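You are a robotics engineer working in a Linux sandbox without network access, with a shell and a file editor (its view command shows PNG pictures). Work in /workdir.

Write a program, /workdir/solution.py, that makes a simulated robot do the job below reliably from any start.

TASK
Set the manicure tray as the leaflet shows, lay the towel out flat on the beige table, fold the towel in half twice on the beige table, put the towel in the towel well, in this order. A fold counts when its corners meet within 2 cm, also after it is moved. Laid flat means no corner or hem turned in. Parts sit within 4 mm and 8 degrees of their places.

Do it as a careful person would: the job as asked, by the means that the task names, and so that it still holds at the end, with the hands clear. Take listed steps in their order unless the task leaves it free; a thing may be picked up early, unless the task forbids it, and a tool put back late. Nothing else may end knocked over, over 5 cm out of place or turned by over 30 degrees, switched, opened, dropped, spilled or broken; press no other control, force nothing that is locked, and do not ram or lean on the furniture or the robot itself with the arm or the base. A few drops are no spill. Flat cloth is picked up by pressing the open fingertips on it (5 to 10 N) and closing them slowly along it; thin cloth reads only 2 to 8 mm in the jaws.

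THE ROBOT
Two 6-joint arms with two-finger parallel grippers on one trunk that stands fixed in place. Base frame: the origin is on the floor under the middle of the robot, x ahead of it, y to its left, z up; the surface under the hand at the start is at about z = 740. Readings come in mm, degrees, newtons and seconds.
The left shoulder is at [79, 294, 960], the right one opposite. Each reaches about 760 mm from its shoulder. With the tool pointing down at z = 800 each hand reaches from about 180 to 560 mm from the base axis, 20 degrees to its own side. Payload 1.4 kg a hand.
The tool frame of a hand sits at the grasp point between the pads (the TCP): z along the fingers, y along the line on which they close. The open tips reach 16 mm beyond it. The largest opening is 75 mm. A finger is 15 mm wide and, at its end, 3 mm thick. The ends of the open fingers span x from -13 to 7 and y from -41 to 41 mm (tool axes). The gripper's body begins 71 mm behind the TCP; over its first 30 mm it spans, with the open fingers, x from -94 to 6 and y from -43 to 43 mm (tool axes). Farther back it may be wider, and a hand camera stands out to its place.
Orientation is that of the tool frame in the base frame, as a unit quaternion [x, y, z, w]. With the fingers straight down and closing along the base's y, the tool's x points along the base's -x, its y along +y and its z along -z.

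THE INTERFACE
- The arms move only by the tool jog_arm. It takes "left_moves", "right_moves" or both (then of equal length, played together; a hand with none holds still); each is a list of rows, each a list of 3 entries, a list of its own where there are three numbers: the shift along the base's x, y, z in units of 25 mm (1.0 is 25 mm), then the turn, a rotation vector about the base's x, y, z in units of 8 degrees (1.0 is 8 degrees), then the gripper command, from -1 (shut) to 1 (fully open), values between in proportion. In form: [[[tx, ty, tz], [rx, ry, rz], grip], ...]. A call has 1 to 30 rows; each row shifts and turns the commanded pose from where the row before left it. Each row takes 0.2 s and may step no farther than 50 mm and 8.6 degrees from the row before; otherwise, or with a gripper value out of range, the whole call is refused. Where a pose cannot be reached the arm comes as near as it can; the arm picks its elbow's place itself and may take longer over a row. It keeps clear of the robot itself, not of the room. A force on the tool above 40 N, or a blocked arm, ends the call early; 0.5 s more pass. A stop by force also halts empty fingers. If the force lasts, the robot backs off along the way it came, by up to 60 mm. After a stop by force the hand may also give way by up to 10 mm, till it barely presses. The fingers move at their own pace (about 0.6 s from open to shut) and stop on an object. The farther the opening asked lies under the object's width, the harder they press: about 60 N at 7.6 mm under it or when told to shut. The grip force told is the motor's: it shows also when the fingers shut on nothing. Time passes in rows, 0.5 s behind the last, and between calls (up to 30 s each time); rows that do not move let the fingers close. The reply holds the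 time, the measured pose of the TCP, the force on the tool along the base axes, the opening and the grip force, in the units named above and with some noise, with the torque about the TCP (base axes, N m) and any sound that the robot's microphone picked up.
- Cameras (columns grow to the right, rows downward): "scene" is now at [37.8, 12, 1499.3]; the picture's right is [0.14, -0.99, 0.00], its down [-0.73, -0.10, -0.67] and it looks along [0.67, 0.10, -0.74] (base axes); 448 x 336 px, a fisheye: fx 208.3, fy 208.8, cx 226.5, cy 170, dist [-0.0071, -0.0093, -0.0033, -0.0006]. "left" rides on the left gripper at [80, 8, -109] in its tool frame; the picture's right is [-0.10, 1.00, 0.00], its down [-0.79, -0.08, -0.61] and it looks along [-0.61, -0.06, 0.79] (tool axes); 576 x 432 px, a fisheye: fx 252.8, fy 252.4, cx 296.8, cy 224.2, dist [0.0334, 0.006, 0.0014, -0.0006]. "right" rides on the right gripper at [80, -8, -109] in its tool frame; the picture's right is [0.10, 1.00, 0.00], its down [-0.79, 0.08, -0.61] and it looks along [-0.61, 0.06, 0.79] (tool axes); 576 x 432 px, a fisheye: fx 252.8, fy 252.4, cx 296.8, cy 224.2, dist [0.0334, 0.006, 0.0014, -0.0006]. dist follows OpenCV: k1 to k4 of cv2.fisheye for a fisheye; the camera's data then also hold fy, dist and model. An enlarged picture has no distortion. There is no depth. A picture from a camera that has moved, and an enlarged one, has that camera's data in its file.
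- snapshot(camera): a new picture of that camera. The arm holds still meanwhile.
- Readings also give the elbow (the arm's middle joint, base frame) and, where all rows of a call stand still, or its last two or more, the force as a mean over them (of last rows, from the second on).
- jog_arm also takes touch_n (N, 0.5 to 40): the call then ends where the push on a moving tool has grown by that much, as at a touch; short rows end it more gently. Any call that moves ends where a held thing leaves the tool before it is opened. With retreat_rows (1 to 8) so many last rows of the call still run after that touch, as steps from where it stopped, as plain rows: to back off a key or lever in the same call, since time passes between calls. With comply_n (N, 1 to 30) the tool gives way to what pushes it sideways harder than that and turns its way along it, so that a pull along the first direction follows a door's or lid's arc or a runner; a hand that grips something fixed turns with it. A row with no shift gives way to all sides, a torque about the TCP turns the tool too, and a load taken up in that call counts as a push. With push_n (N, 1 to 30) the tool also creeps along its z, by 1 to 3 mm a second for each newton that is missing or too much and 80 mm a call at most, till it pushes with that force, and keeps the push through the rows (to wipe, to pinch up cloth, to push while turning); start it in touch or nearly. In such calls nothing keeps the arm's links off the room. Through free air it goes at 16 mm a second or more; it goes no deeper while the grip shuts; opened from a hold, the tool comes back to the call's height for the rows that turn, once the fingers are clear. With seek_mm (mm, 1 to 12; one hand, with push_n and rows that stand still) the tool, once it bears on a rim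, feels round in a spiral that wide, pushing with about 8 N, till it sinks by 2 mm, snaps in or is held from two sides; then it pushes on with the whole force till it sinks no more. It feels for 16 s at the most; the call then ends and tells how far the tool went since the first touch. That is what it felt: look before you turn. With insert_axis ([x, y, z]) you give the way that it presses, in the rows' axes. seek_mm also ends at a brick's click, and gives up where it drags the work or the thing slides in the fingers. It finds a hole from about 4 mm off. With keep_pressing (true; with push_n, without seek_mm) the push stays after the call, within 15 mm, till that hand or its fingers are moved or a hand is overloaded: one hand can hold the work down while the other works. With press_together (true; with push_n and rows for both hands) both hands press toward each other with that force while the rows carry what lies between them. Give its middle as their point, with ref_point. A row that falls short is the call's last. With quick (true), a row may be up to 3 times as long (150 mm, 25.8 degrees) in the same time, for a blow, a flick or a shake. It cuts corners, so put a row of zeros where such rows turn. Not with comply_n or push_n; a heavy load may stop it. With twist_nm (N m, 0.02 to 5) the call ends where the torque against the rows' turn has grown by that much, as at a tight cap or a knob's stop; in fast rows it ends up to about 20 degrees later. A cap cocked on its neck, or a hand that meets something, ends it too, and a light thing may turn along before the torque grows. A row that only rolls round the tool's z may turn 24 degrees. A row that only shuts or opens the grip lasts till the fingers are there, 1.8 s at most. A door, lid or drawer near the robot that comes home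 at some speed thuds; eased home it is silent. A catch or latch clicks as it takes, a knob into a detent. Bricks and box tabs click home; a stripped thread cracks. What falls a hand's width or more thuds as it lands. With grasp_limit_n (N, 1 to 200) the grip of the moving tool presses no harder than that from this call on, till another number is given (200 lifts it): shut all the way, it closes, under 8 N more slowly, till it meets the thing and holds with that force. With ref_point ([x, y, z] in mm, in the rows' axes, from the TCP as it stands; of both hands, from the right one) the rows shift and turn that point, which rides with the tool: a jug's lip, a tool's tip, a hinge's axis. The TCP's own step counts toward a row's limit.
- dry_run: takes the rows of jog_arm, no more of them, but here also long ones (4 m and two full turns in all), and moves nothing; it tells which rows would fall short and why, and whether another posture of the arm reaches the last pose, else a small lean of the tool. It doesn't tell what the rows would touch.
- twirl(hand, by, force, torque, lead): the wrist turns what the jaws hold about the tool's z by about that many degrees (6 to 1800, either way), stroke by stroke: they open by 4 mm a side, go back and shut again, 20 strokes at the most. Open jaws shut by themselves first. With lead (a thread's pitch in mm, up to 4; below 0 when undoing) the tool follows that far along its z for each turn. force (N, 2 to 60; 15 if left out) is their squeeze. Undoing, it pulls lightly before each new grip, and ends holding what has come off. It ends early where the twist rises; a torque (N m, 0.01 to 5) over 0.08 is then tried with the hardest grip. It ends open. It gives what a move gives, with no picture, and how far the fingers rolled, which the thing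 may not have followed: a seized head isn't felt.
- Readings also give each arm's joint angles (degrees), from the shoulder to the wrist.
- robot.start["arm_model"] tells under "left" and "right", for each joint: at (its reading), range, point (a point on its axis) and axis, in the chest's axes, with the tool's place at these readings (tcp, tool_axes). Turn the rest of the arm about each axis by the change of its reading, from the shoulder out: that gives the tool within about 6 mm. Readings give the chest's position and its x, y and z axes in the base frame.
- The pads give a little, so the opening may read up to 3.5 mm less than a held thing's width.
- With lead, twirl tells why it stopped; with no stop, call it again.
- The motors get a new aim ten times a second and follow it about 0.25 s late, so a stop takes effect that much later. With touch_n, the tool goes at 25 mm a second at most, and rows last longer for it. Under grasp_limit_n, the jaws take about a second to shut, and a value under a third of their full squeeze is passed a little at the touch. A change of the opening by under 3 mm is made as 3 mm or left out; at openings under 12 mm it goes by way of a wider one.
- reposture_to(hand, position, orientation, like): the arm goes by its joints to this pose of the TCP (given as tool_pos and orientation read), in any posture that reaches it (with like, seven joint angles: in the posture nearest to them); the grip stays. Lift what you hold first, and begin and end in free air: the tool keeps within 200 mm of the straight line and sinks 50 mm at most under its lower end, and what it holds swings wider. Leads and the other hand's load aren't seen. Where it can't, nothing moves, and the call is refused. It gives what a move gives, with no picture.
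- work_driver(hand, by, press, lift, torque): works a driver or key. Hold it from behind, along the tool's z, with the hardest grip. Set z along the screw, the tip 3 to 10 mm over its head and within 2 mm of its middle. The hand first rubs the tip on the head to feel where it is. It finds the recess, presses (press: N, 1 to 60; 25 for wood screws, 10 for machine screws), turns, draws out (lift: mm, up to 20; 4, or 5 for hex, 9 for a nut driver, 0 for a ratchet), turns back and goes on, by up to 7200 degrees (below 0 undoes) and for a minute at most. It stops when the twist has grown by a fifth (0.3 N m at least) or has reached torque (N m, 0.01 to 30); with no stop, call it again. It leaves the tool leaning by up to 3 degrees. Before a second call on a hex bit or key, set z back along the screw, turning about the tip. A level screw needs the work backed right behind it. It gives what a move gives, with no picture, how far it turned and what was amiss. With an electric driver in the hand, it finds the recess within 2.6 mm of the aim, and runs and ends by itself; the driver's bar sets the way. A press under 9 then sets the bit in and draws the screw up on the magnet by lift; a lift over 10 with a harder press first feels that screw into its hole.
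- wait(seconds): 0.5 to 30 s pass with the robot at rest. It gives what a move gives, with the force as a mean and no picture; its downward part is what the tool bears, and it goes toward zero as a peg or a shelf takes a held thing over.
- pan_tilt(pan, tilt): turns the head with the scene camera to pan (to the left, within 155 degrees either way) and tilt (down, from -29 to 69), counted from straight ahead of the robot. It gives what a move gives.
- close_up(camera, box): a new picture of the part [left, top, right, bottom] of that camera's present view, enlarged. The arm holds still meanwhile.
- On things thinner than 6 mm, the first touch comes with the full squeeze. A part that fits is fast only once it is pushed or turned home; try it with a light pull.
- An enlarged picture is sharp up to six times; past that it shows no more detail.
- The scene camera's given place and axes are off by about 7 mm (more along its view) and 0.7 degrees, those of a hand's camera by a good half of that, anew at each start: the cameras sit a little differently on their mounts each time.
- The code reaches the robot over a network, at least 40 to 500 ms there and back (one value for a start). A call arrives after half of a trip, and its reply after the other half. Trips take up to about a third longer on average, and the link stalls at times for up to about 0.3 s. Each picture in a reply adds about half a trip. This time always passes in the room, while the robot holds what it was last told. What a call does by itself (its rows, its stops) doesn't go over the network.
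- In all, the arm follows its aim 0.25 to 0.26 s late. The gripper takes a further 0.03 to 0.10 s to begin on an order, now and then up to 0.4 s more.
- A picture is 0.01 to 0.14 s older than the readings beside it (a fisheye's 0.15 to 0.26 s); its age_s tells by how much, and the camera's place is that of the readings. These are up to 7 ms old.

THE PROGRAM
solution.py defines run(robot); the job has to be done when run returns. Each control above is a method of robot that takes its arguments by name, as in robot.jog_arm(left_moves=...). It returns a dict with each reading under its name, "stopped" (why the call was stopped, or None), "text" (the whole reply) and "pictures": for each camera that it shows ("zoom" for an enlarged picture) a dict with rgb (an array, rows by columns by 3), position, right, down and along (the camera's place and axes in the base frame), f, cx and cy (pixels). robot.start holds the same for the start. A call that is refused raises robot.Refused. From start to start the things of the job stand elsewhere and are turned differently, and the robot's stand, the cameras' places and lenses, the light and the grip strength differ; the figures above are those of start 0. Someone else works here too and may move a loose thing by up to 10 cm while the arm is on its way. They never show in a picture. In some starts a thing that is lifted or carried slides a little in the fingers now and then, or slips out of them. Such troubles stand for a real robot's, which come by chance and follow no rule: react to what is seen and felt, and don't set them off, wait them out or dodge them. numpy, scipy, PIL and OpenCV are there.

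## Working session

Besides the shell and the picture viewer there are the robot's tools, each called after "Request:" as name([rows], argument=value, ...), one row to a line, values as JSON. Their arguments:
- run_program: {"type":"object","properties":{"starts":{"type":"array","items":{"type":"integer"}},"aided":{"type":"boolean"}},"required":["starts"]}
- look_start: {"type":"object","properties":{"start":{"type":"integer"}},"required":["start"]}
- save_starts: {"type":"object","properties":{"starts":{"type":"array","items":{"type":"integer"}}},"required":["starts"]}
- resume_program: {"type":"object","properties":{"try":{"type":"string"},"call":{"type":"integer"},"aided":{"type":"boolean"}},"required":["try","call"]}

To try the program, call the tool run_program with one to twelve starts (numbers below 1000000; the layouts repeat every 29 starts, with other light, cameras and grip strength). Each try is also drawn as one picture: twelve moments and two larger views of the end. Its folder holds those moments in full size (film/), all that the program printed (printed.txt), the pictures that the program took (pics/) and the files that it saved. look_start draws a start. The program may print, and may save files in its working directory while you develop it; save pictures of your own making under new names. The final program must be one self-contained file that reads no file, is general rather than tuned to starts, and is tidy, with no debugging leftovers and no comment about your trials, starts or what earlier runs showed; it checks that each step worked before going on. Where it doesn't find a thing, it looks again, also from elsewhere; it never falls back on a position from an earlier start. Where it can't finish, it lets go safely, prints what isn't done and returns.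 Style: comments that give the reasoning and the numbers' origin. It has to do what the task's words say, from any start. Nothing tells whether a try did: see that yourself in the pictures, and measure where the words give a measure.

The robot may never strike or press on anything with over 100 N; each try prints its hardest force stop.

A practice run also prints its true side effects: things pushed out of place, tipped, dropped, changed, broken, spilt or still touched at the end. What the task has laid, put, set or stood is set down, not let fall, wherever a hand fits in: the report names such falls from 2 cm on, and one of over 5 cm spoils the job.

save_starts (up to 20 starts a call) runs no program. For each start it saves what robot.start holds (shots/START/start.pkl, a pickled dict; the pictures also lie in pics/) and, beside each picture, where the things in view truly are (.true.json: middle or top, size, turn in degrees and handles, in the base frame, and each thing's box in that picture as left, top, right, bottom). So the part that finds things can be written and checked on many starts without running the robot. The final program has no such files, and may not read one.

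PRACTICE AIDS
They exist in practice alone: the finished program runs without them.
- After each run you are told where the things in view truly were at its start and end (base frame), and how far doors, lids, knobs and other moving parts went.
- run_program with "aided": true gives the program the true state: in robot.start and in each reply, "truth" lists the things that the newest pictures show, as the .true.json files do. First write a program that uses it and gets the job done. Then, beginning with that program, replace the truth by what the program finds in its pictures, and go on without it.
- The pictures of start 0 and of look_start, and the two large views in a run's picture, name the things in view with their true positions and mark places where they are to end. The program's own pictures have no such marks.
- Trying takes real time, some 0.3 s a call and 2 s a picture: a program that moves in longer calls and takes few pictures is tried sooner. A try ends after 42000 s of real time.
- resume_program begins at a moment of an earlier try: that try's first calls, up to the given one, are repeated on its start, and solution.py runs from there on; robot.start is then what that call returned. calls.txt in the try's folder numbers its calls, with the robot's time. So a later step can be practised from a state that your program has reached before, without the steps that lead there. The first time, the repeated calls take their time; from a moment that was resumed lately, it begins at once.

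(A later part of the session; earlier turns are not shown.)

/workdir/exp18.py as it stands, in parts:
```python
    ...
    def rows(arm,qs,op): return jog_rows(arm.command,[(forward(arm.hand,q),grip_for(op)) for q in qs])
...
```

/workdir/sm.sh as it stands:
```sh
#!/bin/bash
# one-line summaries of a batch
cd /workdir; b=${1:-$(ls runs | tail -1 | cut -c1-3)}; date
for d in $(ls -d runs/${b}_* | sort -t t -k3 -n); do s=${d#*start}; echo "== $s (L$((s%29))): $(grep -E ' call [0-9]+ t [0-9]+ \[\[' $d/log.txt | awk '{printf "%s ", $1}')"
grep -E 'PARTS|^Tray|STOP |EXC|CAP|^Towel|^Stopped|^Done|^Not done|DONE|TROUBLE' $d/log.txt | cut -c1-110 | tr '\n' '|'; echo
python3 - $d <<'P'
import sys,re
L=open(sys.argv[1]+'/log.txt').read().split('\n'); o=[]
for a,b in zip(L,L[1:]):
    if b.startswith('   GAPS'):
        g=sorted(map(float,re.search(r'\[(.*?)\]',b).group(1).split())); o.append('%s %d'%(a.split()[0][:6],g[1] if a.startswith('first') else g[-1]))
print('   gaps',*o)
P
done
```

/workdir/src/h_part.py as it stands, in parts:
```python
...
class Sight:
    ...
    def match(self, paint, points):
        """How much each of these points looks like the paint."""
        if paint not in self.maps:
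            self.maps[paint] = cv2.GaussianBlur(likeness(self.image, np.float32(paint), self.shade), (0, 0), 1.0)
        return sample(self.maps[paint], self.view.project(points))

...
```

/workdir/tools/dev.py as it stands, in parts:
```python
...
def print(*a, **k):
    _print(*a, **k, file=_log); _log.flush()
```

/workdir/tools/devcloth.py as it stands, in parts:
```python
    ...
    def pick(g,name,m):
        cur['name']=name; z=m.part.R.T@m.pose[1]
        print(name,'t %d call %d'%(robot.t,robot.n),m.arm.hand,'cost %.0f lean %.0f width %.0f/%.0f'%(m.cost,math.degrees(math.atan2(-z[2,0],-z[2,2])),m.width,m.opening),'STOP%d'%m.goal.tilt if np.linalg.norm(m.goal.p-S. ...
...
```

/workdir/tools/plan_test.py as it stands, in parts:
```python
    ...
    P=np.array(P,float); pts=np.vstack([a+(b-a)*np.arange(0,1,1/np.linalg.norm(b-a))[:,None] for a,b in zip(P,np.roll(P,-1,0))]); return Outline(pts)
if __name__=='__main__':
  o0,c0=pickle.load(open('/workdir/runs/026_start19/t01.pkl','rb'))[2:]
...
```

```bash
cd /workdir && python tools/gaps.py 068; ./sm.sh 068 | cut -c1-420; cat tools/devcloth.py
```

```text
0 -1 F1 174x277 Ts[3,11] Tm[-6,14] | F2 178x148 Ts[2,11] Tm[-2,12] Bm[2,-2] z22 =14 | F1 173x276 Ts[5,11] Tm[-1,15] | F2 180x139 Ts[4,12] Tm[-8,5] Bm[-1,3] z21 =13 | W 140x169 Ts[5,14] Tm[-2,9] Bm[1,4] z20 =14
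2 -1 F1 177x277 Ts[8,13] Tm[-18,17] | F2 184x142 Ts[6,13] Tm[3,18] Bm[22,10] z22 =24
3 -1 F1 175x277 Ts[5,10] Tm[-4,16] | F2 182x143 Ts[5,9] Tm[-4,13] Bm[0,5] z21 =13 | W 146x174 Ts[8,12] Tm[-4,18] Bm[2,9] z18 =18
5 +1 F1 174x278 Ts[14,12] Tm[-7,17] | F2 187x143 Ts[10,13] Tm[4,19] Bm[13,14] z19 =19 | W 179x137 Ts[4,16] Tm[-7,19] Bm[-3,13] z19 =20
7 -1 
8 -1 F1 175x274 Ts[10,10] Tm[0,13] | F2 188x143 Ts[8,9] Tm[5,12] Bm[3,1] z21 =13 | W 143x171 Ts[7,11] Tm[5,18] Bm[2,1] z20 =18
9 -1 F1 173x275 Ts[2,8] Tm[1,12] | F2 185x144 Ts[1,8] Tm[5,21] Bm[4,7] z22 =21
10 -1 F1 175x275 Ts[5,10] Tm[-6,12] | F2 177x141 Ts[2,11] Tm[-6,6] Bm[2,0] z21 =11 | F1 171x274 Ts[0,9] Tm[2,15] | F2 176x139 Ts[1,10] Tm[-7,5] Bm[-1,3] z19 =10 | W 140x177 Ts[6,13] Tm[-5,6] Bm[-3,-1] z19 =16
14 -1 F1 175x280 Ts[8,10] Tm[-3,15] | F2 188x145 Ts[8,9] Tm[5,11] Bm[6,2] z21 =12 | W 138x171 Ts[7,9] Tm[3,13] Bm[6,3] z23 =13
21 +1 F1 173x279 Ts[11,18] Tm[-8,22]
23 +1 F1 174x277 Ts[12,13] Tm[5,23] | F1 174x277 Ts[9,11] Tm[0,20] | F1 173x276 Ts[9,12] Tm[0,20] | F1 173x276 Ts[8,11] Tm[5,21] | F1 175x275 Ts[5,11] Tm[0,19] | F2 182x142 Ts[2,10] Tm[-2,7] Bm[1,4] z23 =10
26 +1 F1 175x275 Ts[6,9] Tm[-5,15] | F2 186x139 Ts[3,9] Tm[-1,12] Bm[4,6] z20 =12
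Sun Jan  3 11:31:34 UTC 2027
== 0 (L0): None turn_over lay_flat first_fold second_fold draw_corner turn_over draw_corner turn_over draw_corner lay_across lay_across turn_over lay_flat first_fold second_fold put_in_well 
DONE|
   gaps first_ 16 second 15 first_ 15 second 14 put_in 16
== 2 (L2): None turn_over shift turn_over lay_flat lay_flat turn_over shift lay_flat draw_corner lay_across turn_over lay_flat first_fold second_fold draw_corner lay_across lay_across turn_over draw_corner lay_across lay_across 
  STOP the arm stopped: stopped in row 5 (right hand): the held thing left the tool; the commanded pose is now|Towel: the arm stopped: stopped in row 5 (right hand): the held thing left the tool; the commanded pose is now|TROUBLE cap|
   gaps first_ 25 second 24
== 3 (L3): None turn_over lay_flat first_fold second_fold put_in_well 
DONE|
   gaps first_ 17 second 14 put_in 19
== 5 (L5): None turn_over lay_flat draw_corner turn_over draw_corner draw_corner lay_across shift shift turn_over shift turn_over lay_flat first_fold second_fold put_in_well 
Towel: no clear way to carry the cloth|  STOP the arm stopped: stopped in row 9 (left hand): the held thing left the tool; the commanded pose is now |Towel: the arm stopped: stopped in row 9 (left hand): the held thing left the tool; the commanded pose is now |DONE|
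   gaps first_ 19 second 20 put_in 21
== 7 (L7): None shift shift shift turn_over draw_out draw_corner turn_over draw_corner lay_across lay_across lay_flat draw_corner turn_over draw_corner lay_across lay_across lay_across draw_corner lay_across turn_over lay_flat 
  STOP the arm stopped: stopped in row 10 (left hand): the force on the tool passed its limit at 40 N (the rea|Towel: the arm stopped: stopped in row 10 (left hand): the force on the tool passed its limit at 40 N (the rea|  STOP the arm stopped: stopped in row 12 (left hand): the held thing left the tool; the commanded pose is now|Towel: the arm stopped: stopped in row 12 (left hand): the held thing left the tool; th
   gaps
== 8 (L8): None turn_over lay_flat first_fold second_fold put_in_well 
DONE|
   gaps first_ 14 second 13 put_in 18
== 9 (L9): None turn_over lay_flat first_fold second_fold draw_corner lay_across lay_across draw_corner lay_across lay_across lay_across draw_corner draw_out draw_corner turn_over draw_corner lay_across draw_corner lay_across draw_out draw_corner 
Towel: the left hand got no cloth|  STOP the arm stopped: stopped in row 8 (left hand): the held thing left the tool; the commanded pose is now |Towel: the arm stopped: stopped in row 8 (left hand): the held thing left the tool; the commanded pose is now |TROUBLE cap|
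   gaps first_ 12 second 21
== 10 (L10): None turn_over lay_flat first_fold second_fold draw_corner lay_across turn_over lay_flat first_fold second_fold put_in_well 
DONE|
   gaps first_ 14 second 11 first_ 15 second 10 put_in 16
== 14 (L14): None turn_over lay_flat first_fold second_fold put_in_well 
DONE|
   gaps first_ 15 second 12 put_in 12
== 21 (L21): None turn_over lay_flat first_fold lay_flat lay_flat smooth smooth shift shift shift draw_corner draw_corner lay_across lay_across shift draw_corner lay_across lay_across lay_across draw_corner lay_across 
TROUBLE cap|
   gaps first_ 23
== 23 (L23): None turn_over lay_flat first_fold lay_flat first_fold lay_flat first_fold lay_flat first_fold lay_flat first_fold second_fold draw_corner lay_across lay_across turn_over draw_out draw_corner lay_across shift turn_over 
TROUBLE cap|
   gaps first_ 24 first_ 20 first_ 20 first_ 22 first_ 19 second 10
== 26 (L26): None turn_over lay_flat first_fold second_fold draw_corner turn_over draw_corner lay_across turn_over draw_out draw_corner lay_across turn_over draw_corner lay_across lay_across shift draw_corner draw_corner lay_across turn_over 
TROUBLE cap|
   gaps first_ 16 second 12
def show(robot,rig,tag,zoom=True):
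    rig.overview(); t=robot.truth['towel']; c=np.array(t['own_corners'])
    if zoom:
        m=np.array(t['centre'],float); rig.close_view(m+np.array([[-200,-200,0],[200,200,0],[-200,200,0],[200,-200,0]]))
    print(tag,'call',robot.n,'t',robot.t,c.astype(int).tolist(),'open',t['lies_open'],'top',t['top_z'],'sides',np.linalg.norm(c-np.roll(c,-1,0),axis=1).astype(int))
    return np.array([mine(rig,robot,p) for p in c])
def mine(rig,robot,p):
    t=robot.truth['manicure tray']; return rz(rig.tray[2]-t['yaw'])@(np.array(p,float)-[t['centre'][0],t['centre'][1],0])+[rig.tray[0],rig.tray[1],0]
def P(*a): return np.array(a,float)
def pinch(a,xy,R,opening=38,force=5,z=757):
    g=np.r_[xy[:2],z+40]; g0=opening/37.5-1
    a.through([(g+[0,0,50],R),(g,R)],grip=g0); a.settle(g,R,mm=2,tries=2)
    a.through([(np.r_[g[:2],z],R)],step=8,still=1)
    base=a.q+a.lag; d=a.pressing([0,0,-force])
    a._send([base+d*.5,base+d,base+d]+[base+d]*10,[g0]*3+list(np.linspace(g0,-1,8))+[-1,-1]); print('pinch',a.pose()[0],a.force,a.opening)
def load_cal(robot):
    rig=Rig(robot)
    for l,r,fix,head,tray in CALS:
        if np.linalg.norm(np.r_[l,r]-np.r_[robot.start['left_tool_pos'],robot.start['right_tool_pos']])<3:
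            for a,f in zip(rig.arms.values(),fix): a.set_fix(np.array(f))
            rig.head_fix=tuple(np.array(h) for h in head); robot.pan_tilt(pan=0,tilt=60)
            rig.rest_both()
            rig.overview(); rig.set_tray(np.array(tray)); rig.find_table(); return rig
    rig.calibrate(); checkpoint(robot,'cal',rig)
    pickle.dump((robot.start['left_tool_pos'],robot.start['right_tool_pos'],[a.fix for a in rig.arms.values()],rig.head_fix,rig.tray),open('cal.pkl','wb'))
    return rig
_n=[0]
def seen(robot,T,tag,o=None):
    o=o or T.look(); t=robot.truth['towel']; c=np.array([mine(T.rig,robot,p) for p in t['own_corners']])
    print(tag,'call',robot.n,'t',int(robot.t),c.astype(int).tolist(),'open',t['lies_open'],'top',t['top_z'],'sides',np.linalg.norm(c-np.roll(c,-1,0),axis=1).astype(int),'area',int(o.area/100),'rect',o.rectangle()[2].round())
    D=spatial.distance.pdist(c[:,:2])
    if 'fold' in tag or 'well' in tag: n=o.rectangle()[1]; print('   GAPS',D.round(),((c-c[c[:,2].argmin()])[:,:2]@np.c_[n,left_of(n)]).round().astype(int).tolist(),c[:,2].astype(int))
    im=T.plan.rgb.copy(); px=lambda p: tuple(T.plan.to_px(p).round().astype(int).tolist())
    for t in o.tips(): cv2.line(im,px(t.xy-4*t.inward),px(t.xy-16*t.inward),(0,255,0) if t.crisp else (255,255,0),2)
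    for k,p in enumerate(c): cv2.circle(im,px(p),3+3*k,(255,0,0),1)
    im=np.ascontiguousarray(im.transpose(1,0,2)[::-1,::-1]); im=cv2.resize(im,None,fx=.7,fy=.7,interpolation=cv2.INTER_AREA); cv2.putText(im,tag,(3,14),0,.5,(255,255,255),1)
    _n[0]+=1; cv2.imwrite('t%02d.png'%_n[0],im[...,::-1]); pickle.dump((T.plan.rgb,T.plan.low,o.points,c),open('t%02d.pkl'%_n[0],'wb'))
    return o,c
def corners(robot,rig): return np.array([mine(rig,robot,p) for p in robot.truth['towel']['own_corners']])
def rescue(T,e):
    print(' TROUBLE',e)
    for a in (T.left,T.right):
        p,R=a.pose()
        if p[2]<1150:
            a.jaws(40)
            try: a.through([(p+40*UP,R)])
            except Trouble: pass
def true_solids(rig,robot):
    for n,t in robot.truth.items():
        if n in ('manicure tray','towel','beige table','towel well') or 'centre' not in t: continue
        c=mine(rig,robot,t['centre']); s=np.array(t['size'])/2
        if t.get('tilt',0)>5: s[:]=s.max()
        rig.room.solids[n]=Solid(c,rz(t['yaw']),s)
    R,p=tray_pose(rig.tray)
    for n,h in dict(lotion=99,cleanser=84,block=85,file=110,cup=42,jar=44,pot=36,pusher=112).items():
        x,y,r,_=HOLES[n]; rig.room.solids['set '+n]=Solid(p+R@[x,y,6+h/2],R,[r+2,r+2,h/2],True)
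def film(rig,tag):
    v=rig.overview(); im=cv2.resize(v.rgb[90:336,60:300],None,fx=1.5,fy=1.5,interpolation=cv2.INTER_CUBIC); cv2.putText(im,tag,(3,14),0,.5,(255,255,255),1)
    _n[0]+=1; cv2.imwrite('t%02d.png'%_n[0],im[...,::-1])
def fences(a,b): m=at((a[:2]+b[:2])/2,0); return (m,unit(at(a[:2]-b[:2],0))),(m,unit(at(b[:2]-a[:2],0)))
def handpic(a,tag,size=60):
    v=a.look(); p,R=a.pose(); z=a.look_closely(v,p+R[:,2]*14+np.array([[size,0,0],[-size,0,0],[0,size,0],[0,-size,0]]),0)
    im=cv2.resize(z.rgb,(380,380),interpolation=cv2.INTER_AREA); cv2.putText(im,tag,(3,14),0,.5,(255,255,255),1)
    _n[0]+=1; cv2.imwrite('t%02d.png'%_n[0],im[...,::-1])

def spy(robot,T,pics=True):
    look=T.look; H=T.hands; pinch=H.pinch; k=[0]
    def look2(*a):
        o=look(*a); seen(robot,T,str(getattr(T,'last',None)),o); k[0]+=1; checkpoint(robot,'%d'%robot.n,T.rig); return o
    def pinch2(a,p,*args):
        w=pinch(a,p,*args); print(' pinch',a.hand,p.xy,'L',p.layers,'op',p.opening,'cost %.0f yaw %.0f tilt %.0f'%(p.cost,direction(p.R[:,1])-90,math.degrees(math.acos(min(1,-p.R[2,2])))),'->',w)
        if pics and p.layers: handpic(a,'%s L%d %.1f'%(a.hand,p.layers,w))
        return w
    T.look=look2; H.pinch=pinch2
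def blockers(rig,arm,q,op=50,lim=45):
    C,r=arm_shapes(arm,[q],op); c=C[0,0]; out={n:(round((s.distance(c)-r).min()),int((s.distance(c)-r).argmin())) for n,s in list(rig.room.solids.items())+[('body%d'%k,b) for k,b in enumerate(rig.room.body)] if (s.distance(c)-r).min()<lim}
    g=gaps_between((C,r),rig.room.other_arm(arm))[0]
    if g<lim: out['arm']=round(g)
    return out
def tell_stops(rig):
    global drive
    d=drive
    def drive(plans,**k):
        try: d(plans,**k)
        except Trouble as e:
            print('  STOP',str(e)[:150],[(a.hand,a.joints().round().tolist(),blockers(rig,a,a.joints(),a.opening)) for a in rig.arms.values()]); raise
def watch(robot,T):
    H=T.hands; let_go=H.let_go; carry=H.carry; last={}
    def carry2(ways,*a,**k):
        carry(ways,*a,**k)
        inward=a[1] if len(a)>1 else None
        for arm,w in ways.items():
            R=arm.pose()[1]; W=H.held[arm].turned(inward[arm]) if inward else R
            last[arm]='%s miss %s slant %.0f yaw %.0f'%(arm.hand[0],(H.holding(arm)-w[-1]).round().astype(int).tolist(),math.degrees(math.acos(min(1,R[2]@W[2]))),wrap(direction(R[:,1])-direction(W[:,1])))
    def let2(ways,*a,**k):
        if getattr(T,'last','') in ('first_fold','second_fold','put_in_well','lay_flat'):
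            T.rig.overview(); print('  let',[last.get(x) for x in ways],[H.holding(x)[:2].round().astype(int).tolist() for x in ways],corners(robot,T.rig).round().astype(int).tolist())
        let_go(ways,*a,**k)
    H.carry=carry2; H.let_go=let2
def capped(T,N):
    look=T.look; n=[0]
    def f(*a):
        o=look(*a); n[0]+=1
        if n[0]>=N and not a: raise SystemError('cap')
        return o
    T.look=f
def slide(T,xy,vec,force,top=7,opening=40):
    a=T.left; R=tool_R(wrap(direction(vec),180),0); p=at(xy,TABLE_Z+TIP+top)
    T.rig.room.travel(a,a.inverse(p+45*UP,R),opening); a.through([(p+12*UP,R)],step=12); a.settle(p+12*UP,R,mm=1.5,tries=2)
    way=a.commands(a.solve(line([a.pose(),(p,R)],4.0))); push=a.pressing([0,0,-force])
    drive({a:(way+[way[-1]+push*k for k in (.5,1,1)],[a.grip]*(len(way)+3))}); p0=a.pose()[0]; f0=a.force; aim=np.zeros(2); log=[]
    for _ in range(4):
        miss=vec-(a.pose()[0]-p0)[:2]
        if np.linalg.norm(miss)<1.5: break
        way=a.commands(a.solve(line([(p+at(aim,0),R),(p+at(aim+miss,0),R)],3.0)),a.inverse(p+at(aim,0),R)); aim=aim+miss
        drive({a:([q+push for q in way+way[-1:]*2],[a.grip]*(len(way)+2))}); log.append((a.pose()[0]-p0).round(1).tolist())
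    here=a.pose()[0]; a.through([(here+10*UP,R),(here+45*UP,R)],step=5)
    print(' slide',xy,vec,force,'z %.1f'%(p0[2]-TABLE_Z-TIP),f0,log)
NAMES=dict(cleanser='cleanser bottle',lotion='hand lotion bottle',file='salon file',block='shine block',jar='cuticle cream jar',cup='soaking cup',pusher='cuticle pusher',pot='dappen pot')
def pack(s): return dict(view=s.view.__dict__,table=s.table,doubt=s.doubt,fingers=s.fingers and (s.fingers[0].__dict__,s.fingers[1].astype(np.uint8)))
def pose_of(t): return t and (t.p,t.R,t.quality)
def record(robot,S,keep=True):
    F=S.finder; rig=S.rig; n=[0]; cur={}
    def dump(tag,**d):
        n[0]+=1
        if keep: pickle.dump(dict(d,solids={k:v.__dict__ for k,v in rig.room.solids.items()},tray=rig.tray,front=rig.front,side=rig.side,truth=dict(robot.truth)),open('r%03d_%s.pkl'%(n[0],tag),'wb'))
    def wrap_(o,name,f):
        g=getattr(o,name); setattr(o,name,lambda *a,**k: f(g,*a,**k))
    def vs(name,p):
        t=robot.truth[NAMES[name]]; return '%s tilt %.0f/%d q %.2f'%((p.middle-mine(rig,robot,t['centre'])).round().astype(int).tolist(),p.tilt,t['tilt'],p.quality) if p else None
    def search(g,name,sights,low,high):
        p=g(name,sights,low,high)
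        if cur.get('sights') is not sights: cur['sights']=sights; dump('survey',sights=[pack(s) for s in sights],low=low,high=high)
        t=robot.truth[NAMES[name]]
        if n[0]>1 or not p or p.quality<.4 or abs(p.tilt-t['tilt'])>5 or np.linalg.norm(p.middle-mine(rig,robot,t['centre']))>9: print(' found',name,vs(name,p))
        return p
    wrap_(F,'search',search)
    def closer(g,*a): cur['close']=g(*a); return cur['close']
    wrap_(F,'closer',closer)
    def look_again(g,arm,name,s):
        before=F.parts[name]; p=None
        try: p=g(arm,name,s); return p
        finally:
            dump('pick_'+name,sight=pack(cur['close']),guess=pose_of(before),found=pose_of(p),tool=arm.pose())
            print('  look',p and '%s tilt %.0f q %.2f'%(p.middle-before.middle,p.tilt,p.quality))
    wrap_(S,'look_again',look_again)
    def pick(g,name,m):
        cur['name']=name; z=m.part.R.T@m.pose[1]
        print(name,'t %d call %d'%(robot.t,robot.n),m.arm.hand,'cost %.0f lean %.0f width %.0f/%.0f'%(m.cost,math.degrees(math.atan2(-z[2,0],-z[2,2])),m.width,m.opening),'STOP%d'%m.goal.tilt if np.linalg.norm(m.goal.p-S.hole(name).p)>1 else ''); return g(name,m)
    wrap_(S,'pick',pick)
    for a in rig.arms.values():
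        def jaws(g,o,*x,**k):
            w=g(o,*x,**k)
            if o==0 and 'name' in cur and k.get('grasp_limit_n',0)<30: print('  grip',w)
            return w
        wrap_(a,'jaws',jaws)
    def see_held(g,arm):
        before=S.held; s=g(arm); h=S.held; dump('held_'+cur['name'],sight=pack(cur['close']),guess=pose_of(before),found=pose_of(h),tool=arm.pose(),opening=arm.opening,filled=S.filled()); turn=np.degrees(rotvec(h.R@before.R.T))
        if h is before or np.linalg.norm(h.p-before.p)>2.5 or np.linalg.norm(turn)>3: print('  held op %.1f'%arm.opening,'foot',h.p-before.p,'turn',turn,'SAME' if h is before else '')
        return s
    wrap_(S,'see_held',see_held)
    def see_tray(g,sight,name):
        fit=fit_tray(sight.view,rig.tray,S.filled()+[name],near=True); R,p=sight.view.R@fit.R,sight.view.p+sight.view.R@fit.t; d=S.hole(name,(R,p)).p-S.hole(name).p
        if fit.count<100 or fit.share<.55 or np.linalg.norm(d)>3: print('  tray n %d share %.2f'%(fit.count,fit.share),d)
        return g(sight,name)
    wrap_(S,'see_tray',see_tray)
    def lower(g,arm,p,R):
        ok=g(arm,p,R); print('  lower','P'*ok[1],arm.pose()[0]-p); return ok
    wrap_(S,'lower',lower)
    def footed(g,part,sights):
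        p=g(part,sights); name=[n for n in SHAPES if SHAPES[n] is part.shape][0]
        if name=='file' or p.quality<.3:
            dump('set_'+name,sight=pack(sights[0]),guess=pose_of(part),found=pose_of(p)); t=robot.truth[NAMES[name]]
            print('   true',name,(mine(rig,robot,t['centre'])-S.hole(name).middle).round(1),t['tilt'])
        return p
    wrap_(F,'footed',footed)
def report(robot,S):
    S.rig.rest_both(); S.rig.overview(); S.rig.close_view(S.rig.tray_corners(),12); out=[]
    for n in ORDER:
        t=robot.truth[NAMES[n]]; d=mine(S.rig,robot,t['centre'])-S.hole(n).middle
        if np.linalg.norm(d)>3.5 or t['tilt']>5: out.append((n,d.round().tolist(),t['tilt']))
    print('PARTS t %d'%robot.t,'OK' if not out else out)
def fake_set(rig,robot):
    S=Setting(rig); true_solids(rig,robot); S.finder.find_board()
    for k in [k for k in rig.room.solids if k.startswith('set ') or k=='manicure board']: del rig.room.solids[k]
    for n in ORDER: S.finder.note(n,S.hole(n))
    return S

def judge(F,force=0):
    true=F.is_true; left=[force]
    def is_true(o):
        v=F.first_fold_error(o) if F.folds==1 else F.second_fold_gap(o); aim=F.aim; ok=true(o)
        print('  judge fold',F.folds,'%.1f'%v,'aim %.1f'%aim,ok)
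        if ok and F.folds==2 and left[0]: left[0]-=1; print('  judge FORCED'); return False
        return ok
    F.is_true=is_true
```

```bash
cd /workdir && cat tools/holds.py tools/replay.py; ls runs | cut -c1-3 | uniq -c | tail -25 | tr '\n' ' '; sed -n 1,30p runs/068_start26/log.txt | cut -c1-260
```

```text
# holds.py out height batch start...: each look with the pinches that followed it
import sys,glob,pickle,re,cv2,numpy as np
out,H,b=sys.argv[1],int(sys.argv[2]),sys.argv[3]; rows=[]
for s in sys.argv[4:]:
    s,_,rng=s.partition(':'); d=f'runs/{b}_start{s}'; steps=[]
    for l in open(d+'/log.txt'):
        if re.match(r'\S+ call \d+ t \d+ \[\[',l): steps.append([l.split()[0]])
        m=re.match(r' pinch (\w+) \[ *([-\d.]+) +([-\d.]+) *\] L ([\d.]+) op ([\d.]+) cost \S+ yaw (\S+) tilt (\S+) -> (\S+)',l)
        if m and steps: steps[-1].append(m.groups())
    fs=sorted(glob.glob(d+'/**/t[0-9][0-9].pkl',recursive=True)); ims=[]
    for k,(f,st) in enumerate(zip(fs,steps)):
        if rng and not int(rng.split('-')[0])<=k<=int(rng.split('-')[-1]): continue
        rgb,low,pts,c=pickle.load(open(f,'rb')); im=np.ascontiguousarray(rgb.transpose(1,0,2)[::-1,::-1]); im=np.clip(im*(110/np.median(im)),0,255).astype(np.uint8); h,w=im.shape[:2]
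        px=lambda p:(int(w-1-(p[1]-low[1])/.7),int(h-1-(p[0]-low[0])/.7))
        for j,p in enumerate(c): cv2.putText(im,str(j),(px(p)[0]-6,px(p)[1]+6),0,.7,(255,60,60),2)
        for hand,x,y,L,op,yaw,tilt,wd in st[1:]:
            p=np.array([float(x),float(y)]); a=np.radians(float(yaw)+90); u=np.array([np.cos(a),np.sin(a)])*14; col=(0,255,0) if hand=='left' else (255,255,0)
            cv2.line(im,px(p-u),px(p+u),col,2); cv2.circle(im,px(p),5,col,-1); cv2.putText(im,'L%s %s'%(L,wd),(px(p)[0]+8,px(p)[1]-8),0,.55,col,1)
        cv2.putText(im,'%s.%d>%s x%d y%d'%(s,k,steps[k+1][0] if k+1<len(steps) else '',low[0]+25,low[1]+25),(3,16),0,.55,(255,255,255),1)
        ims.append(cv2.resize(im,None,fx=H/550,fy=H/550,interpolation=cv2.INTER_AREA))
    hh=max(i.shape[0] for i in ims); rows.append(np.hstack([np.pad(i,((0,hh-i.shape[0]),(0,3),(0,0))) for i in ims]))
W=max(r.shape[1] for r in rows); cv2.imwrite(out,np.vstack([np.pad(r,((0,3),(0,W-r.shape[1]),(0,0))) for r in rows])[...,::-1])
# rig and outline of a recorded look, on an ideal robot
__name__='x'
exec(open('/workdir/tools/plan_test.py').read())
_dev=open('/workdir/tools/dev.py').read(); exec(_dev[:_dev.index('_log = open')])
import glob
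def at_look(batch,n,k):
    d=f'/workdir/runs/{batch}_start{n}'; cks=sorted((f for f in glob.glob(d+'/ck_[0-9]*.pkl')),key=lambda f:int(f.split('ck_')[1][:-4]))
    m=M2(n%29); rig=unflat(pickle.load(open(cks[k],'rb'))[1],m,{}); a,b=rig.arms.values(); a.other,b.other=b,a
    for h,a in rig.arms.items(): m.pose[h]=a.command=forward(h,a.to_reading(rig.rest_joints(h))); a.read(m.rep())
    t=pickle.load(open(sorted(glob.glob(d+'/t[0-9][0-9].pkl'))[k],'rb'))
    return m,rig,Outline(t[2]),t[3]
     12 044      12 045      12 046      12 047       6 048       6 049      12 050      12 051      12 052      12 053      12 054       1 055       1 056       1 057       1 058      12 059      12 060      12 061       1 062       1 063       1 064       1 065       1 066       1 067      12 068   room 34 8.342660104400466 [424.1   1.5 -79.3]
site [250. 176.] 0 fold 1 [290. 168.] 0 192.0 535.0
None call 17 t 13 [[510, 255, 744], [424, 202, 743], [256, 152, 753], [465, 266, 765]] open 0.28 top 808.0 sides [101 175 238  50] area 255 rect [281. 127.]
 pinch left [439.5 230.4] L 2 op 56.0 cost 26 yaw 21 tilt 10 -> 8.2
 pinch right [301.1 148.3] L 1 op 54.0 cost 11 yaw 62 tilt 30 -> 6.1
turn_over call 47 t 109 [[337, 456, 745], [310, 202, 743], [485, 178, 749], [483, 426, 749]] open 0.76 top 760.0 sides [254 177 248 149] area 657 rect [258. 268.]
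 pinch left [373.9 436.8] L 1 op 54.0 cost 10 yaw 83 tilt 20 -> 4.1
 pinch right [350.3 211.6] L 1 op 54.0 cost 11 yaw 82 tilt 30 -> 4.1
  let ['r miss [4, 1, -2] slant 1 yaw 0', 'l miss [1, -3, -3] slant 1 yaw -0'] [[294, 192], [293, 423]] [[293, 439, 772], [294, 184, 776], [576, 167, 746], [587, 423, 746]]
lay_flat call 84 t 196 [[252, 438, 745], [242, 185, 743], [575, 167, 746], [586, 422, 746]] open 1.0 top 749.0 sides [253 333 255 334] area 877 rect [343. 262.]
 pinch left [289.3 420.4] L 1 op 54.0 cost 7 yaw -84 tilt 0 -> 4.1
 pinch right [282.4 195.3] L 1 op 54.0 cost 11 yaw 83 tilt 30 -> 4.1
  let ['r miss [4, 0, -3] slant 1 yaw -0', 'l miss [2, -4, -2] slant 0 yaw -1'] [[359, 167], [352, 397]] [[349, 417, 771], [360, 161, 777], [315, 171, 743], [322, 428, 743]]
first_fold call 122 t 286 [[316, 413, 749], [320, 162, 750], [314, 171, 743], [321, 428, 743]] open 0.52 top 758.0 sides [251  12 257  16] area 449 rect [175. 275.]
   GAPS [251. 242.  16.  10. 266. 257.] [[-4, 242], [5, -9], [0, 0], [1, 257]] [749 750 743 743]
  judge fold 1 -0.2 aim 12.5 True
 pinch left [386.9 382.9] L 2 op 58.0 cost 0 yaw -2 tilt 0 -> 8.5
  let ['l miss [1, -1, 1] slant 1 yaw 0'] [[383, 209]] [[313, 208, 811], [319, 171, 750], [313, 180, 743], [350, 255, 774]]
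second_fold call 140 t 328 [[311, 168, 756], [315, 171, 747], [312, 180, 743], [316, 174, 763]] open 0.27 top 778.0 sides [10 10 21 10] area 238 rect [186. 139.]
   GAPS [ 5. 12.  8.  9.  3.  7.] [[-1, -12], [3, -9], [0, 0], [4, -6]] [756 747 743 763]
  judge fold 2 7.2 aim 12.5 True
  judge FORCED
 pinch left [355.1 200.6] L 4 op 59.0 cost 0 yaw -90 tilt 0 -> 7.1
draw_corner call 161 t 383 [[289, 166, 744], [448, 198, 743], [440, 213, 743], [283, 179, 761]] open 0.34 top 774.0 sides [161  17 161  22] area 288 rect [205. 212.]
 pinch left [424.1 347.8] L 1 op 54.0 cost 6 yaw 85 tilt 20 -> 7.5
 pinch right [277.6 209.9] L 1 op 54.0 cost 20 yaw 53 tilt 30 -> 8.2
turn_over call 192 t 474 [[528, 150, 750], [644, 366, 748], [650, 351, 743], [492, 163, 751]] open 0.35 top 778.0 sides [244  16 246  38] area 299 rect [148. 310.]
 pinch left [540.8 431.4] L 0 op 46.0 cost 2 yaw -88 tilt 10 -> 3.7
draw_corner call 213 t 526 [[507, 319, 767], [387, 306, 775], [403, 263, 742], [490, 354, 747]] open 0.33 top 785.0 sides [121  57 125  43] area 283 rect [275. 151.]
 pinch left [492.6 345.6] L 0 op 46.0 cost 25 yaw -83 tilt 30 -> 8.5
```

```bash
cd /workdir && cat > tools/chain.py <<'E'
# each step with the true corners under its pinches
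import sys,re,glob,numpy as np
for d in sorted(sum((glob.glob('/workdir/runs/%s_*'%b) for b in sys.argv[1:]),[]),key=lambda d:(d.split('/')[-1][:3],int(d.split('start')[1].split('_')[0]))):
    out=[]; c=None; pin=[]
    for l in open(d+'/log.txt'):
        m=re.match(r'(\S+) call \d+ t \d+ (\[\[.*?\]\]) open (\S+)',l)
        if m:
            if c is not None: out.append('%s(%s)%d'%(''.join(w[0] for w in m.group(1).split('_')).upper() if '_' in m.group(1) else m.group(1)[:2],','.join(pin),100*float(m.group(3))))
            c=np.array(eval(m.group(2)),float); pin=[]
        m=re.match(r' pinch (\w+) \[ *([-\d.]+) +([-\d.]+) *\] L ([\d.]+) op ([\d.]+) cost \S+ yaw (\S+) tilt (\S+) -> (\S+)',l)
        if m and c is not None:
            r=np.linalg.norm(c[:,:2]-[float(m.group(2)),float(m.group(3))],axis=1); pin.append((''.join('abcd'[k] for k in np.argsort(r) if r[k]<68) or '-')+'%.0f'%float(m.group(8)))
        if l.startswith('Towel:'): pin.append('!')
    if len(out)>6 or any(o[0]=='D' for o in out): print(d.split('/')[-1].replace('start',''),' '.join(out))
E
python tools/chain.py 052 053 054 059 060 061 068
```

```text
053_3 sh(a0,a0,ad0,!)26 sh(a2)28 sh(a4)30 TO(a6,b7)33 sh(bc6)40 TO(-9,c0,c3)28 sh(dab8)28 TO(-7,dba9)31
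053_4 TO(dba3,c6)79 LT(a4,b4)100 FF(a6,b6,!)42 TO(d4,ac4)41 sh(-3)37 TO(d4,c4)46 sh(ab5)44 TO(-8,ba4)42
053_5 TO(b7,c4)30 TO(b4,a6)50 TO(c7,b7)30 sh(b6)28 TO(c5,ba7)40 DO(c8)32 TO(ba8,-8)35 TO(ab4,c4)45
053_7 sh(bd0,bd8)54 TO(d4,c9)59 TO(a4,b8)78 LT(d5,c5)100 TO(d4,c3)76 LT(a4,b4)100 TO(a4,b6,!)63 sh(-4)61
053_9 TO(b8,c3)26 sh(c9)40 TO(a9,dc4)31 TO(ba9,cd6)26 sh(cd8)31 TO(-7,cd8)36 DO(b8)43 TO(dc6,-7)37
053_12 TO(b9,c6)21 sh(adc5)22 TO(b7,ad3)25 sh(cd5)30 sh(c5)34 TO(d7,c8)54 TO(a4,bc3)75 DO(a4)42
053_27 sh(db8)48 TO(-8,c4)66 LT(ad4,bc4)82 TO(a4,b7)50 sh(-5)45 TO(-6,d8)32 sh(a5)34 sh(a7)35
054_2 DC(c6)37 LD(ba6,c5)60 DC(a5)43 LD(c9,a8)55 sh(-5)49 DC(c6)34 LD(a4,c5)52
054_3 DO(a0,a2)43 DC(b8)38 LD(cd6,b7)99 TO(a7,b2)77 LF(d4,c4)100 FF(d6,c4)52 SF(-8)28
054_4 DC(c7)46 LD(a4,c6)45 DC(c4)40 LD(a4,c4)44 TO(d3,c10)41 DC(ba4)38 LD(d5,b7)39
054_5 DC(c4)48 LD(a5,c4)47 DC(cd4)43 LD(a7,c4)42 DC(b0,b4)34 LD(cd4,b4)65 DC(d3)50
054_7 DO(ad8)33 TO(bc5,a6)61 LF(c4,d4)100 TO(c6,d4)71 LF(b5,a4)92 sm(-5)99 FF(b5,a4)53
054_9 DO(c4)40 DC(ab7)47 TO(bdc4,a0,a2)56 sh(-4)56 LF(c5,da4)100 FF(c3,d6)52 SF(-8)27
054_11 DC(c4)43 LD(ab7,c4)38 DC(ba8)36 LD(d6,a6)73 DC(b6)52 LD(d9,b8)48 TO(a4,b7)72
054_12 DC(c6)35 LD(b2,c7)64 DC(a4)41 LD(cd6,a4)43 DC(c7)42 LD(a4,c5)38 DO(a6)47
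054_14 DC(c6)53 LD(a3,c4)43 DC(c7)54 LD(a4,c6)53 TO(d4,c4)76 LF(a4,b5)100 FF(a6,b6)52
054_21 DC(c5)38 LD(a4,c3)48 DC(c6)57 LD(a6,c4)49 DC(a4)40 LD(c5,a3)46 DC(a5)49
054_25 DC(c4)42 LD(a5,c4)47 DC(ba23)35 DC(-6)26 DC(c8)35 LD(ba6,d8)39 DC(-6)44
054_27 DO(a2)42 TO(b6,da8)42 DC(b4)45 DC(d5)34 DC(b8)49 LD(c3,b3)69 sh(a8)61
059_93 TO(dba0,bda8,c4)52 LF(da4,b4)100 FF(a4,b5)52 DO(cb3)57 DC(d4)46 LA(b5,d4)44 LA(a4,!)44 DC(a4)39 LA(c4,a6)52 TO(bd7,a5)69 DC(c5)51 LA(-4,c4)66 TO(d4,c4)75
059_100 TO(dba3,c4)61 DC(a4)46 LA(c4,a4)42 LA(c3,a6)56 TO(b4,a4)89 DC(c4)45 LA(b4,c7)89 sh(d6)84 sh(-4)92 LF(a4,b3)100 FF(a4,b4)53 SF(-7)27 PIW(c14)28
059_102 TO(dba0,bda9,c4)53 DC(d8)41 LA(b8,d9)38 DC(a5)38 LA(b4,d9)34 LA(a7,d14,!)34 DO(b5)45 DC(d6)42 LA(b4,d4)40 LA(ac4,d5)67 sh(c6)56 LF(b7,a4)100 FF(b7,a4)52
060_120 TO(dba3,c5)74 TO(a4,b0,b2)84 LF(d4,c4)100 FF(d4,c7)52 DO(ad6)39 DC(b5)36 LA(c8,b6)30 LA(-2,b3)52 LA(c8,!)55 DC(b4)52 TO(ac6,b4)66 LF(d5,c4)100 sm(-4)98
060_123 sh(bd7)76 LF(d5,c4)66 LF(d4,c4)87 sm(-6)99 FF(d4,c6)53 SF(-7)28 PIW(-13)27
060_143 sh(db8)65 LF(d4,c4)81 LF(d4,c6)81 TO(d4,c8)62 LF(da4,cb4)82 sm(-3)79 sm(-4)99 FF(a4,b5)51 SF(-8)27 PIW(-14)27
061_6 TO(dba0,bda7,c6)50 DC(b0,b4)57 LA(d5,b6)53 LA(c4,b6)77 TO(a5,b5)60 sh(c6)59 TO(a7,d4)44 DC(cd7)45 LA(a6,c8)51
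061_28 TO(dba3,c4)72 DC(a4)56 LA(c4,a4)42 LA(c7,a6)46 TO(b5,a6)73 sh(c4)89 DC(c4)47 LA(a4,c7)49 TO(d6,c7)77
068_0 TO(bd4,c7)82 LF(a4,b5)100 FF(a4,b4)52 SF(-8)28 DC(cdab8)37 TO(d4,cb7)35 DC(d4)39 TO(-8,d8)48 DC(b7)39 LA(dc4,b8)39 LA(d5,b8)40 TO(a8,b6)67 LF(d3,c6)100 FF(d4,c8)52 SF(-8)27 PIW(-12)28
068_2 TO(db7,c0,c3)70 sh(-4)70 TO(a4,b3,!)62 LF(-6,a3)75 LF(-7,a6)72 TO(-8,a4)63 sh(c8)61 LF(-8,b7)62 DC(a7)44 LA(c7,a7)54 TO(b3,a7)77 LF(c6,d6)100 FF(c4,d6)52 SF(-8)27 DC(acbd7)39 LA(-7,ad9)32 LA(bc9,ad10)26 TO(bc3,a11)28 DC(b6)38 LA(d5,b8)46 LA(a8,-11)44
068_5 TO(dba3,c4)81 LF(a4,b4,!)53 DC(d5)49 TO(c4,d4)65 DC(b5,!)68 DC(c4)56 LA(b4,c8)63 sh(d7)65 sh(-5)56 TO(a3,b4)86 sh(-4)85 TO(d4,c4)81 LF(a5,b5)100 FF(a4,b4)53 SF(-7)28 PIW(-11)27
068_7 sh(!)28 sh(db3)66 sh(c4)77 TO(d4,c7,!)33 DO(d7)28 DC(dbc8)28 TO(-8,cdb3)38 DC(b4)45 LA(d4,b4)44 LA(ca9,b8)34 LF(c8,b5)41 DC(d5)40 TO(a4,dc5)40 DC(ba4)39 LA(cd3,a9)57 LA(cd4,a8)38 LA(d7,ab7)40 DC(dc8)43 LA(ab7,d4)73 TO(c8,d4)66 LF(b4,a4)88
068_9 TO(dba4,c6)71 LF(a6,b4)100 FF(a4,b4)52 SF(-9)27 DC(cdab7)35 LA(-5,cb9)34 LA(-6,cb9)32 DC(-5)47 LA(ab4,cd7)56 LA(b4,-8)38 LA(a4,-9)35 DC(d0,d0,d0,!)35 DO(ba8)39 DC(c7)55 TO(b4,c6)49 DC(ab8)48 LA(d5,b9)45 DC(ab6)44 LA(d3,a8,!)47 DO(a7)49 DC(c6)46
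068_10 TO(db8,c6)80 LF(a4,b7)100 FF(a4,b4)52 SF(-8)28 DC(cdab7)42 LA(-8,bc4)68 TO(a6,b5)81 LF(d5,c7)100 FF(d4,c7)52 SF(-8)27 PIW(-13)27
068_21 TO(bd4,c6)75 LF(a3,b4)100 FF(a6,b6)53 LF(da8,bc7)47 LF(adc6,b6)93 sm(-4)96 sm(-5)96 sh(-5)97 sh(-4)97 sh(-4)97 DC(b5)47 DC(d4)46 LA(b8,d4)45 LA(a3,d6)69 sh(-9)55 DC(b6)49 LA(d8,b4)46 LA(-8,b4)45 LA(c4,b3)79 DC(b4)56 LA(d4,b6)41
068_23 TO(bd7,c5)79 LF(a4,b5)99 FF(a4,b4)53 LF(ad7,bc4)100 FF(a4,b4)53 LF(ad6,bc5)100 FF(a6,b6)52 LF(ad4,bc4)100 FF(a4,b4)52 LF(ad6,bc6)100 FF(a6,b4)52 SF(-8)27 DC(cdba8)36 LA(-4,da7)33 LA(-5,ad10)37 TO(bc4,ad6)52 DO(c5)37 DC(a5)32 LA(-4,a4)86 sh(b4)95 TO(c4,d6)81
068_26 TO(bd8,c6)76 LF(a4,b4)100 FF(a4,b4)52 SF(-8)27 DC(dcba7)34 TO(-8,da8)35 DC(-4)33 LA(da8,-8)45 TO(a5,-8)45 DO(a5)39 DC(cd6)39 LA(a4,c8)50 TO(db4,-7)45 DC(a4)54 LA(c8,a6)54 LA(d4,a4)69 sh(b4)56 DC(c4)47 DC(-8)55 LA(dc6,a7)41 TO(cd8,a0,ab4)39
```

```bash
cd /workdir && cat > tools/pick.py <<'E'
# pick.py out regex scale: looks that follow steps matching regex (chain notation)
import sys,re,glob,pickle,cv2,numpy as np
def steps(batches):
  for d in sorted(sum((glob.glob('/workdir/runs/%s_*'%b) for b in batches),[])):
    c=None; pin=[]; k=-1; fs=sorted(glob.glob(d+'/**/t[0-9][0-9].pkl',recursive=True))
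    for l in open(d+'/log.txt'):
        m=re.match(r'(\S+) call \d+ t \d+ (\[\[.*?\]\]) open (\S+)',l)
        if m:
            k+=1
            if c is not None and k<len(fs): yield d,k,fs[k],'%s(%s)%d'%(''.join(w[0] for w in m.group(1).split('_')).upper() if '_' in m.group(1) else m.group(1)[:2],','.join(pin),100*float(m.group(3)))
            c=np.array(eval(m.group(2)),float); pin=[]
        m=re.match(r' pinch (\w+) \[ *([-\d.]+) +([-\d.]+) *\] L ([\d.]+) op ([\d.]+) cost \S+ yaw (\S+) tilt (\S+) -> (\S+)',l)
        if m and c is not None:
            r=np.linalg.norm(c[:,:2]-[float(m.group(2)),float(m.group(3))],axis=1); pin.append((''.join('abcd'[k] for k in np.argsort(r) if r[k]<68) or '-')+'%.0f'%float(m.group(8)))
        if l.startswith('Towel:'): pin.append('!')
if __name__=='__main__':
  out,rx,sc,cols=sys.argv[1],sys.argv[2],float(sys.argv[3]),int(sys.argv[4]); ims=[]
  for d,k,f,s in steps(sys.argv[5:]):
    if not re.match(rx,s): continue
    rgb,low,pts,c=pickle.load(open(f,'rb'))[:4]; im=np.ascontiguousarray(rgb.transpose(1,0,2)[::-1,::-1]); h,w=im.shape[:2]
    px=lambda p:(int(w-1-(p[1]-low[1])/.7),int(h-1-(p[0]-low[0])/.7))
    m=np.zeros((h,w),np.uint8); cv2.fillPoly(m,[np.array([px(p) for p in pts])],1); im=np.clip(im*(130/np.median(im[m>0])),0,255).astype(np.uint8)
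    for j,p in enumerate(c): cv2.putText(im,'abcd'[j]+'%d'%(p[2]-740),(px(p)[0]+3,px(p)[1]+16),0,.6,(255,255,0),2); cv2.circle(im,px(p),3,(255,0,0),-1)
    cv2.putText(im,'%s.%d %s'%(d.split('/')[-1].replace('start',''),k,s),(3,16),0,.55,(0,0,0),2); ims.append(cv2.resize(im,None,fx=sc,fy=sc,interpolation=cv2.INTER_AREA))
  print(len(ims)); rows=[]
  for a in range(0,min(len(ims),cols*4),cols):
    r=ims[a:a+cols]; hh=max(i.shape[0] for i in r); rows.append(np.hstack([np.pad(i,((0,hh-i.shape[0]),(0,3),(0,0))) for i in r]))
  W=max(r.shape[1] for r in rows); cv2.imwrite(out,np.vstack([np.pad(r,((0,3),(0,W-r.shape[1]),(0,0))) for r in rows])[...,::-1])
E
python tools/pick.py v/a.png 'DC\([abcd][2-9]\)' 0.5 8 059 060 061 068; python tools/pick.py v/b.png 'LA\((a\d,c\d|c\d,a\d|b\d,d\d|d\d,b\d)\)' 0.55 7 059 060 061 068
```

```text
29
22
```

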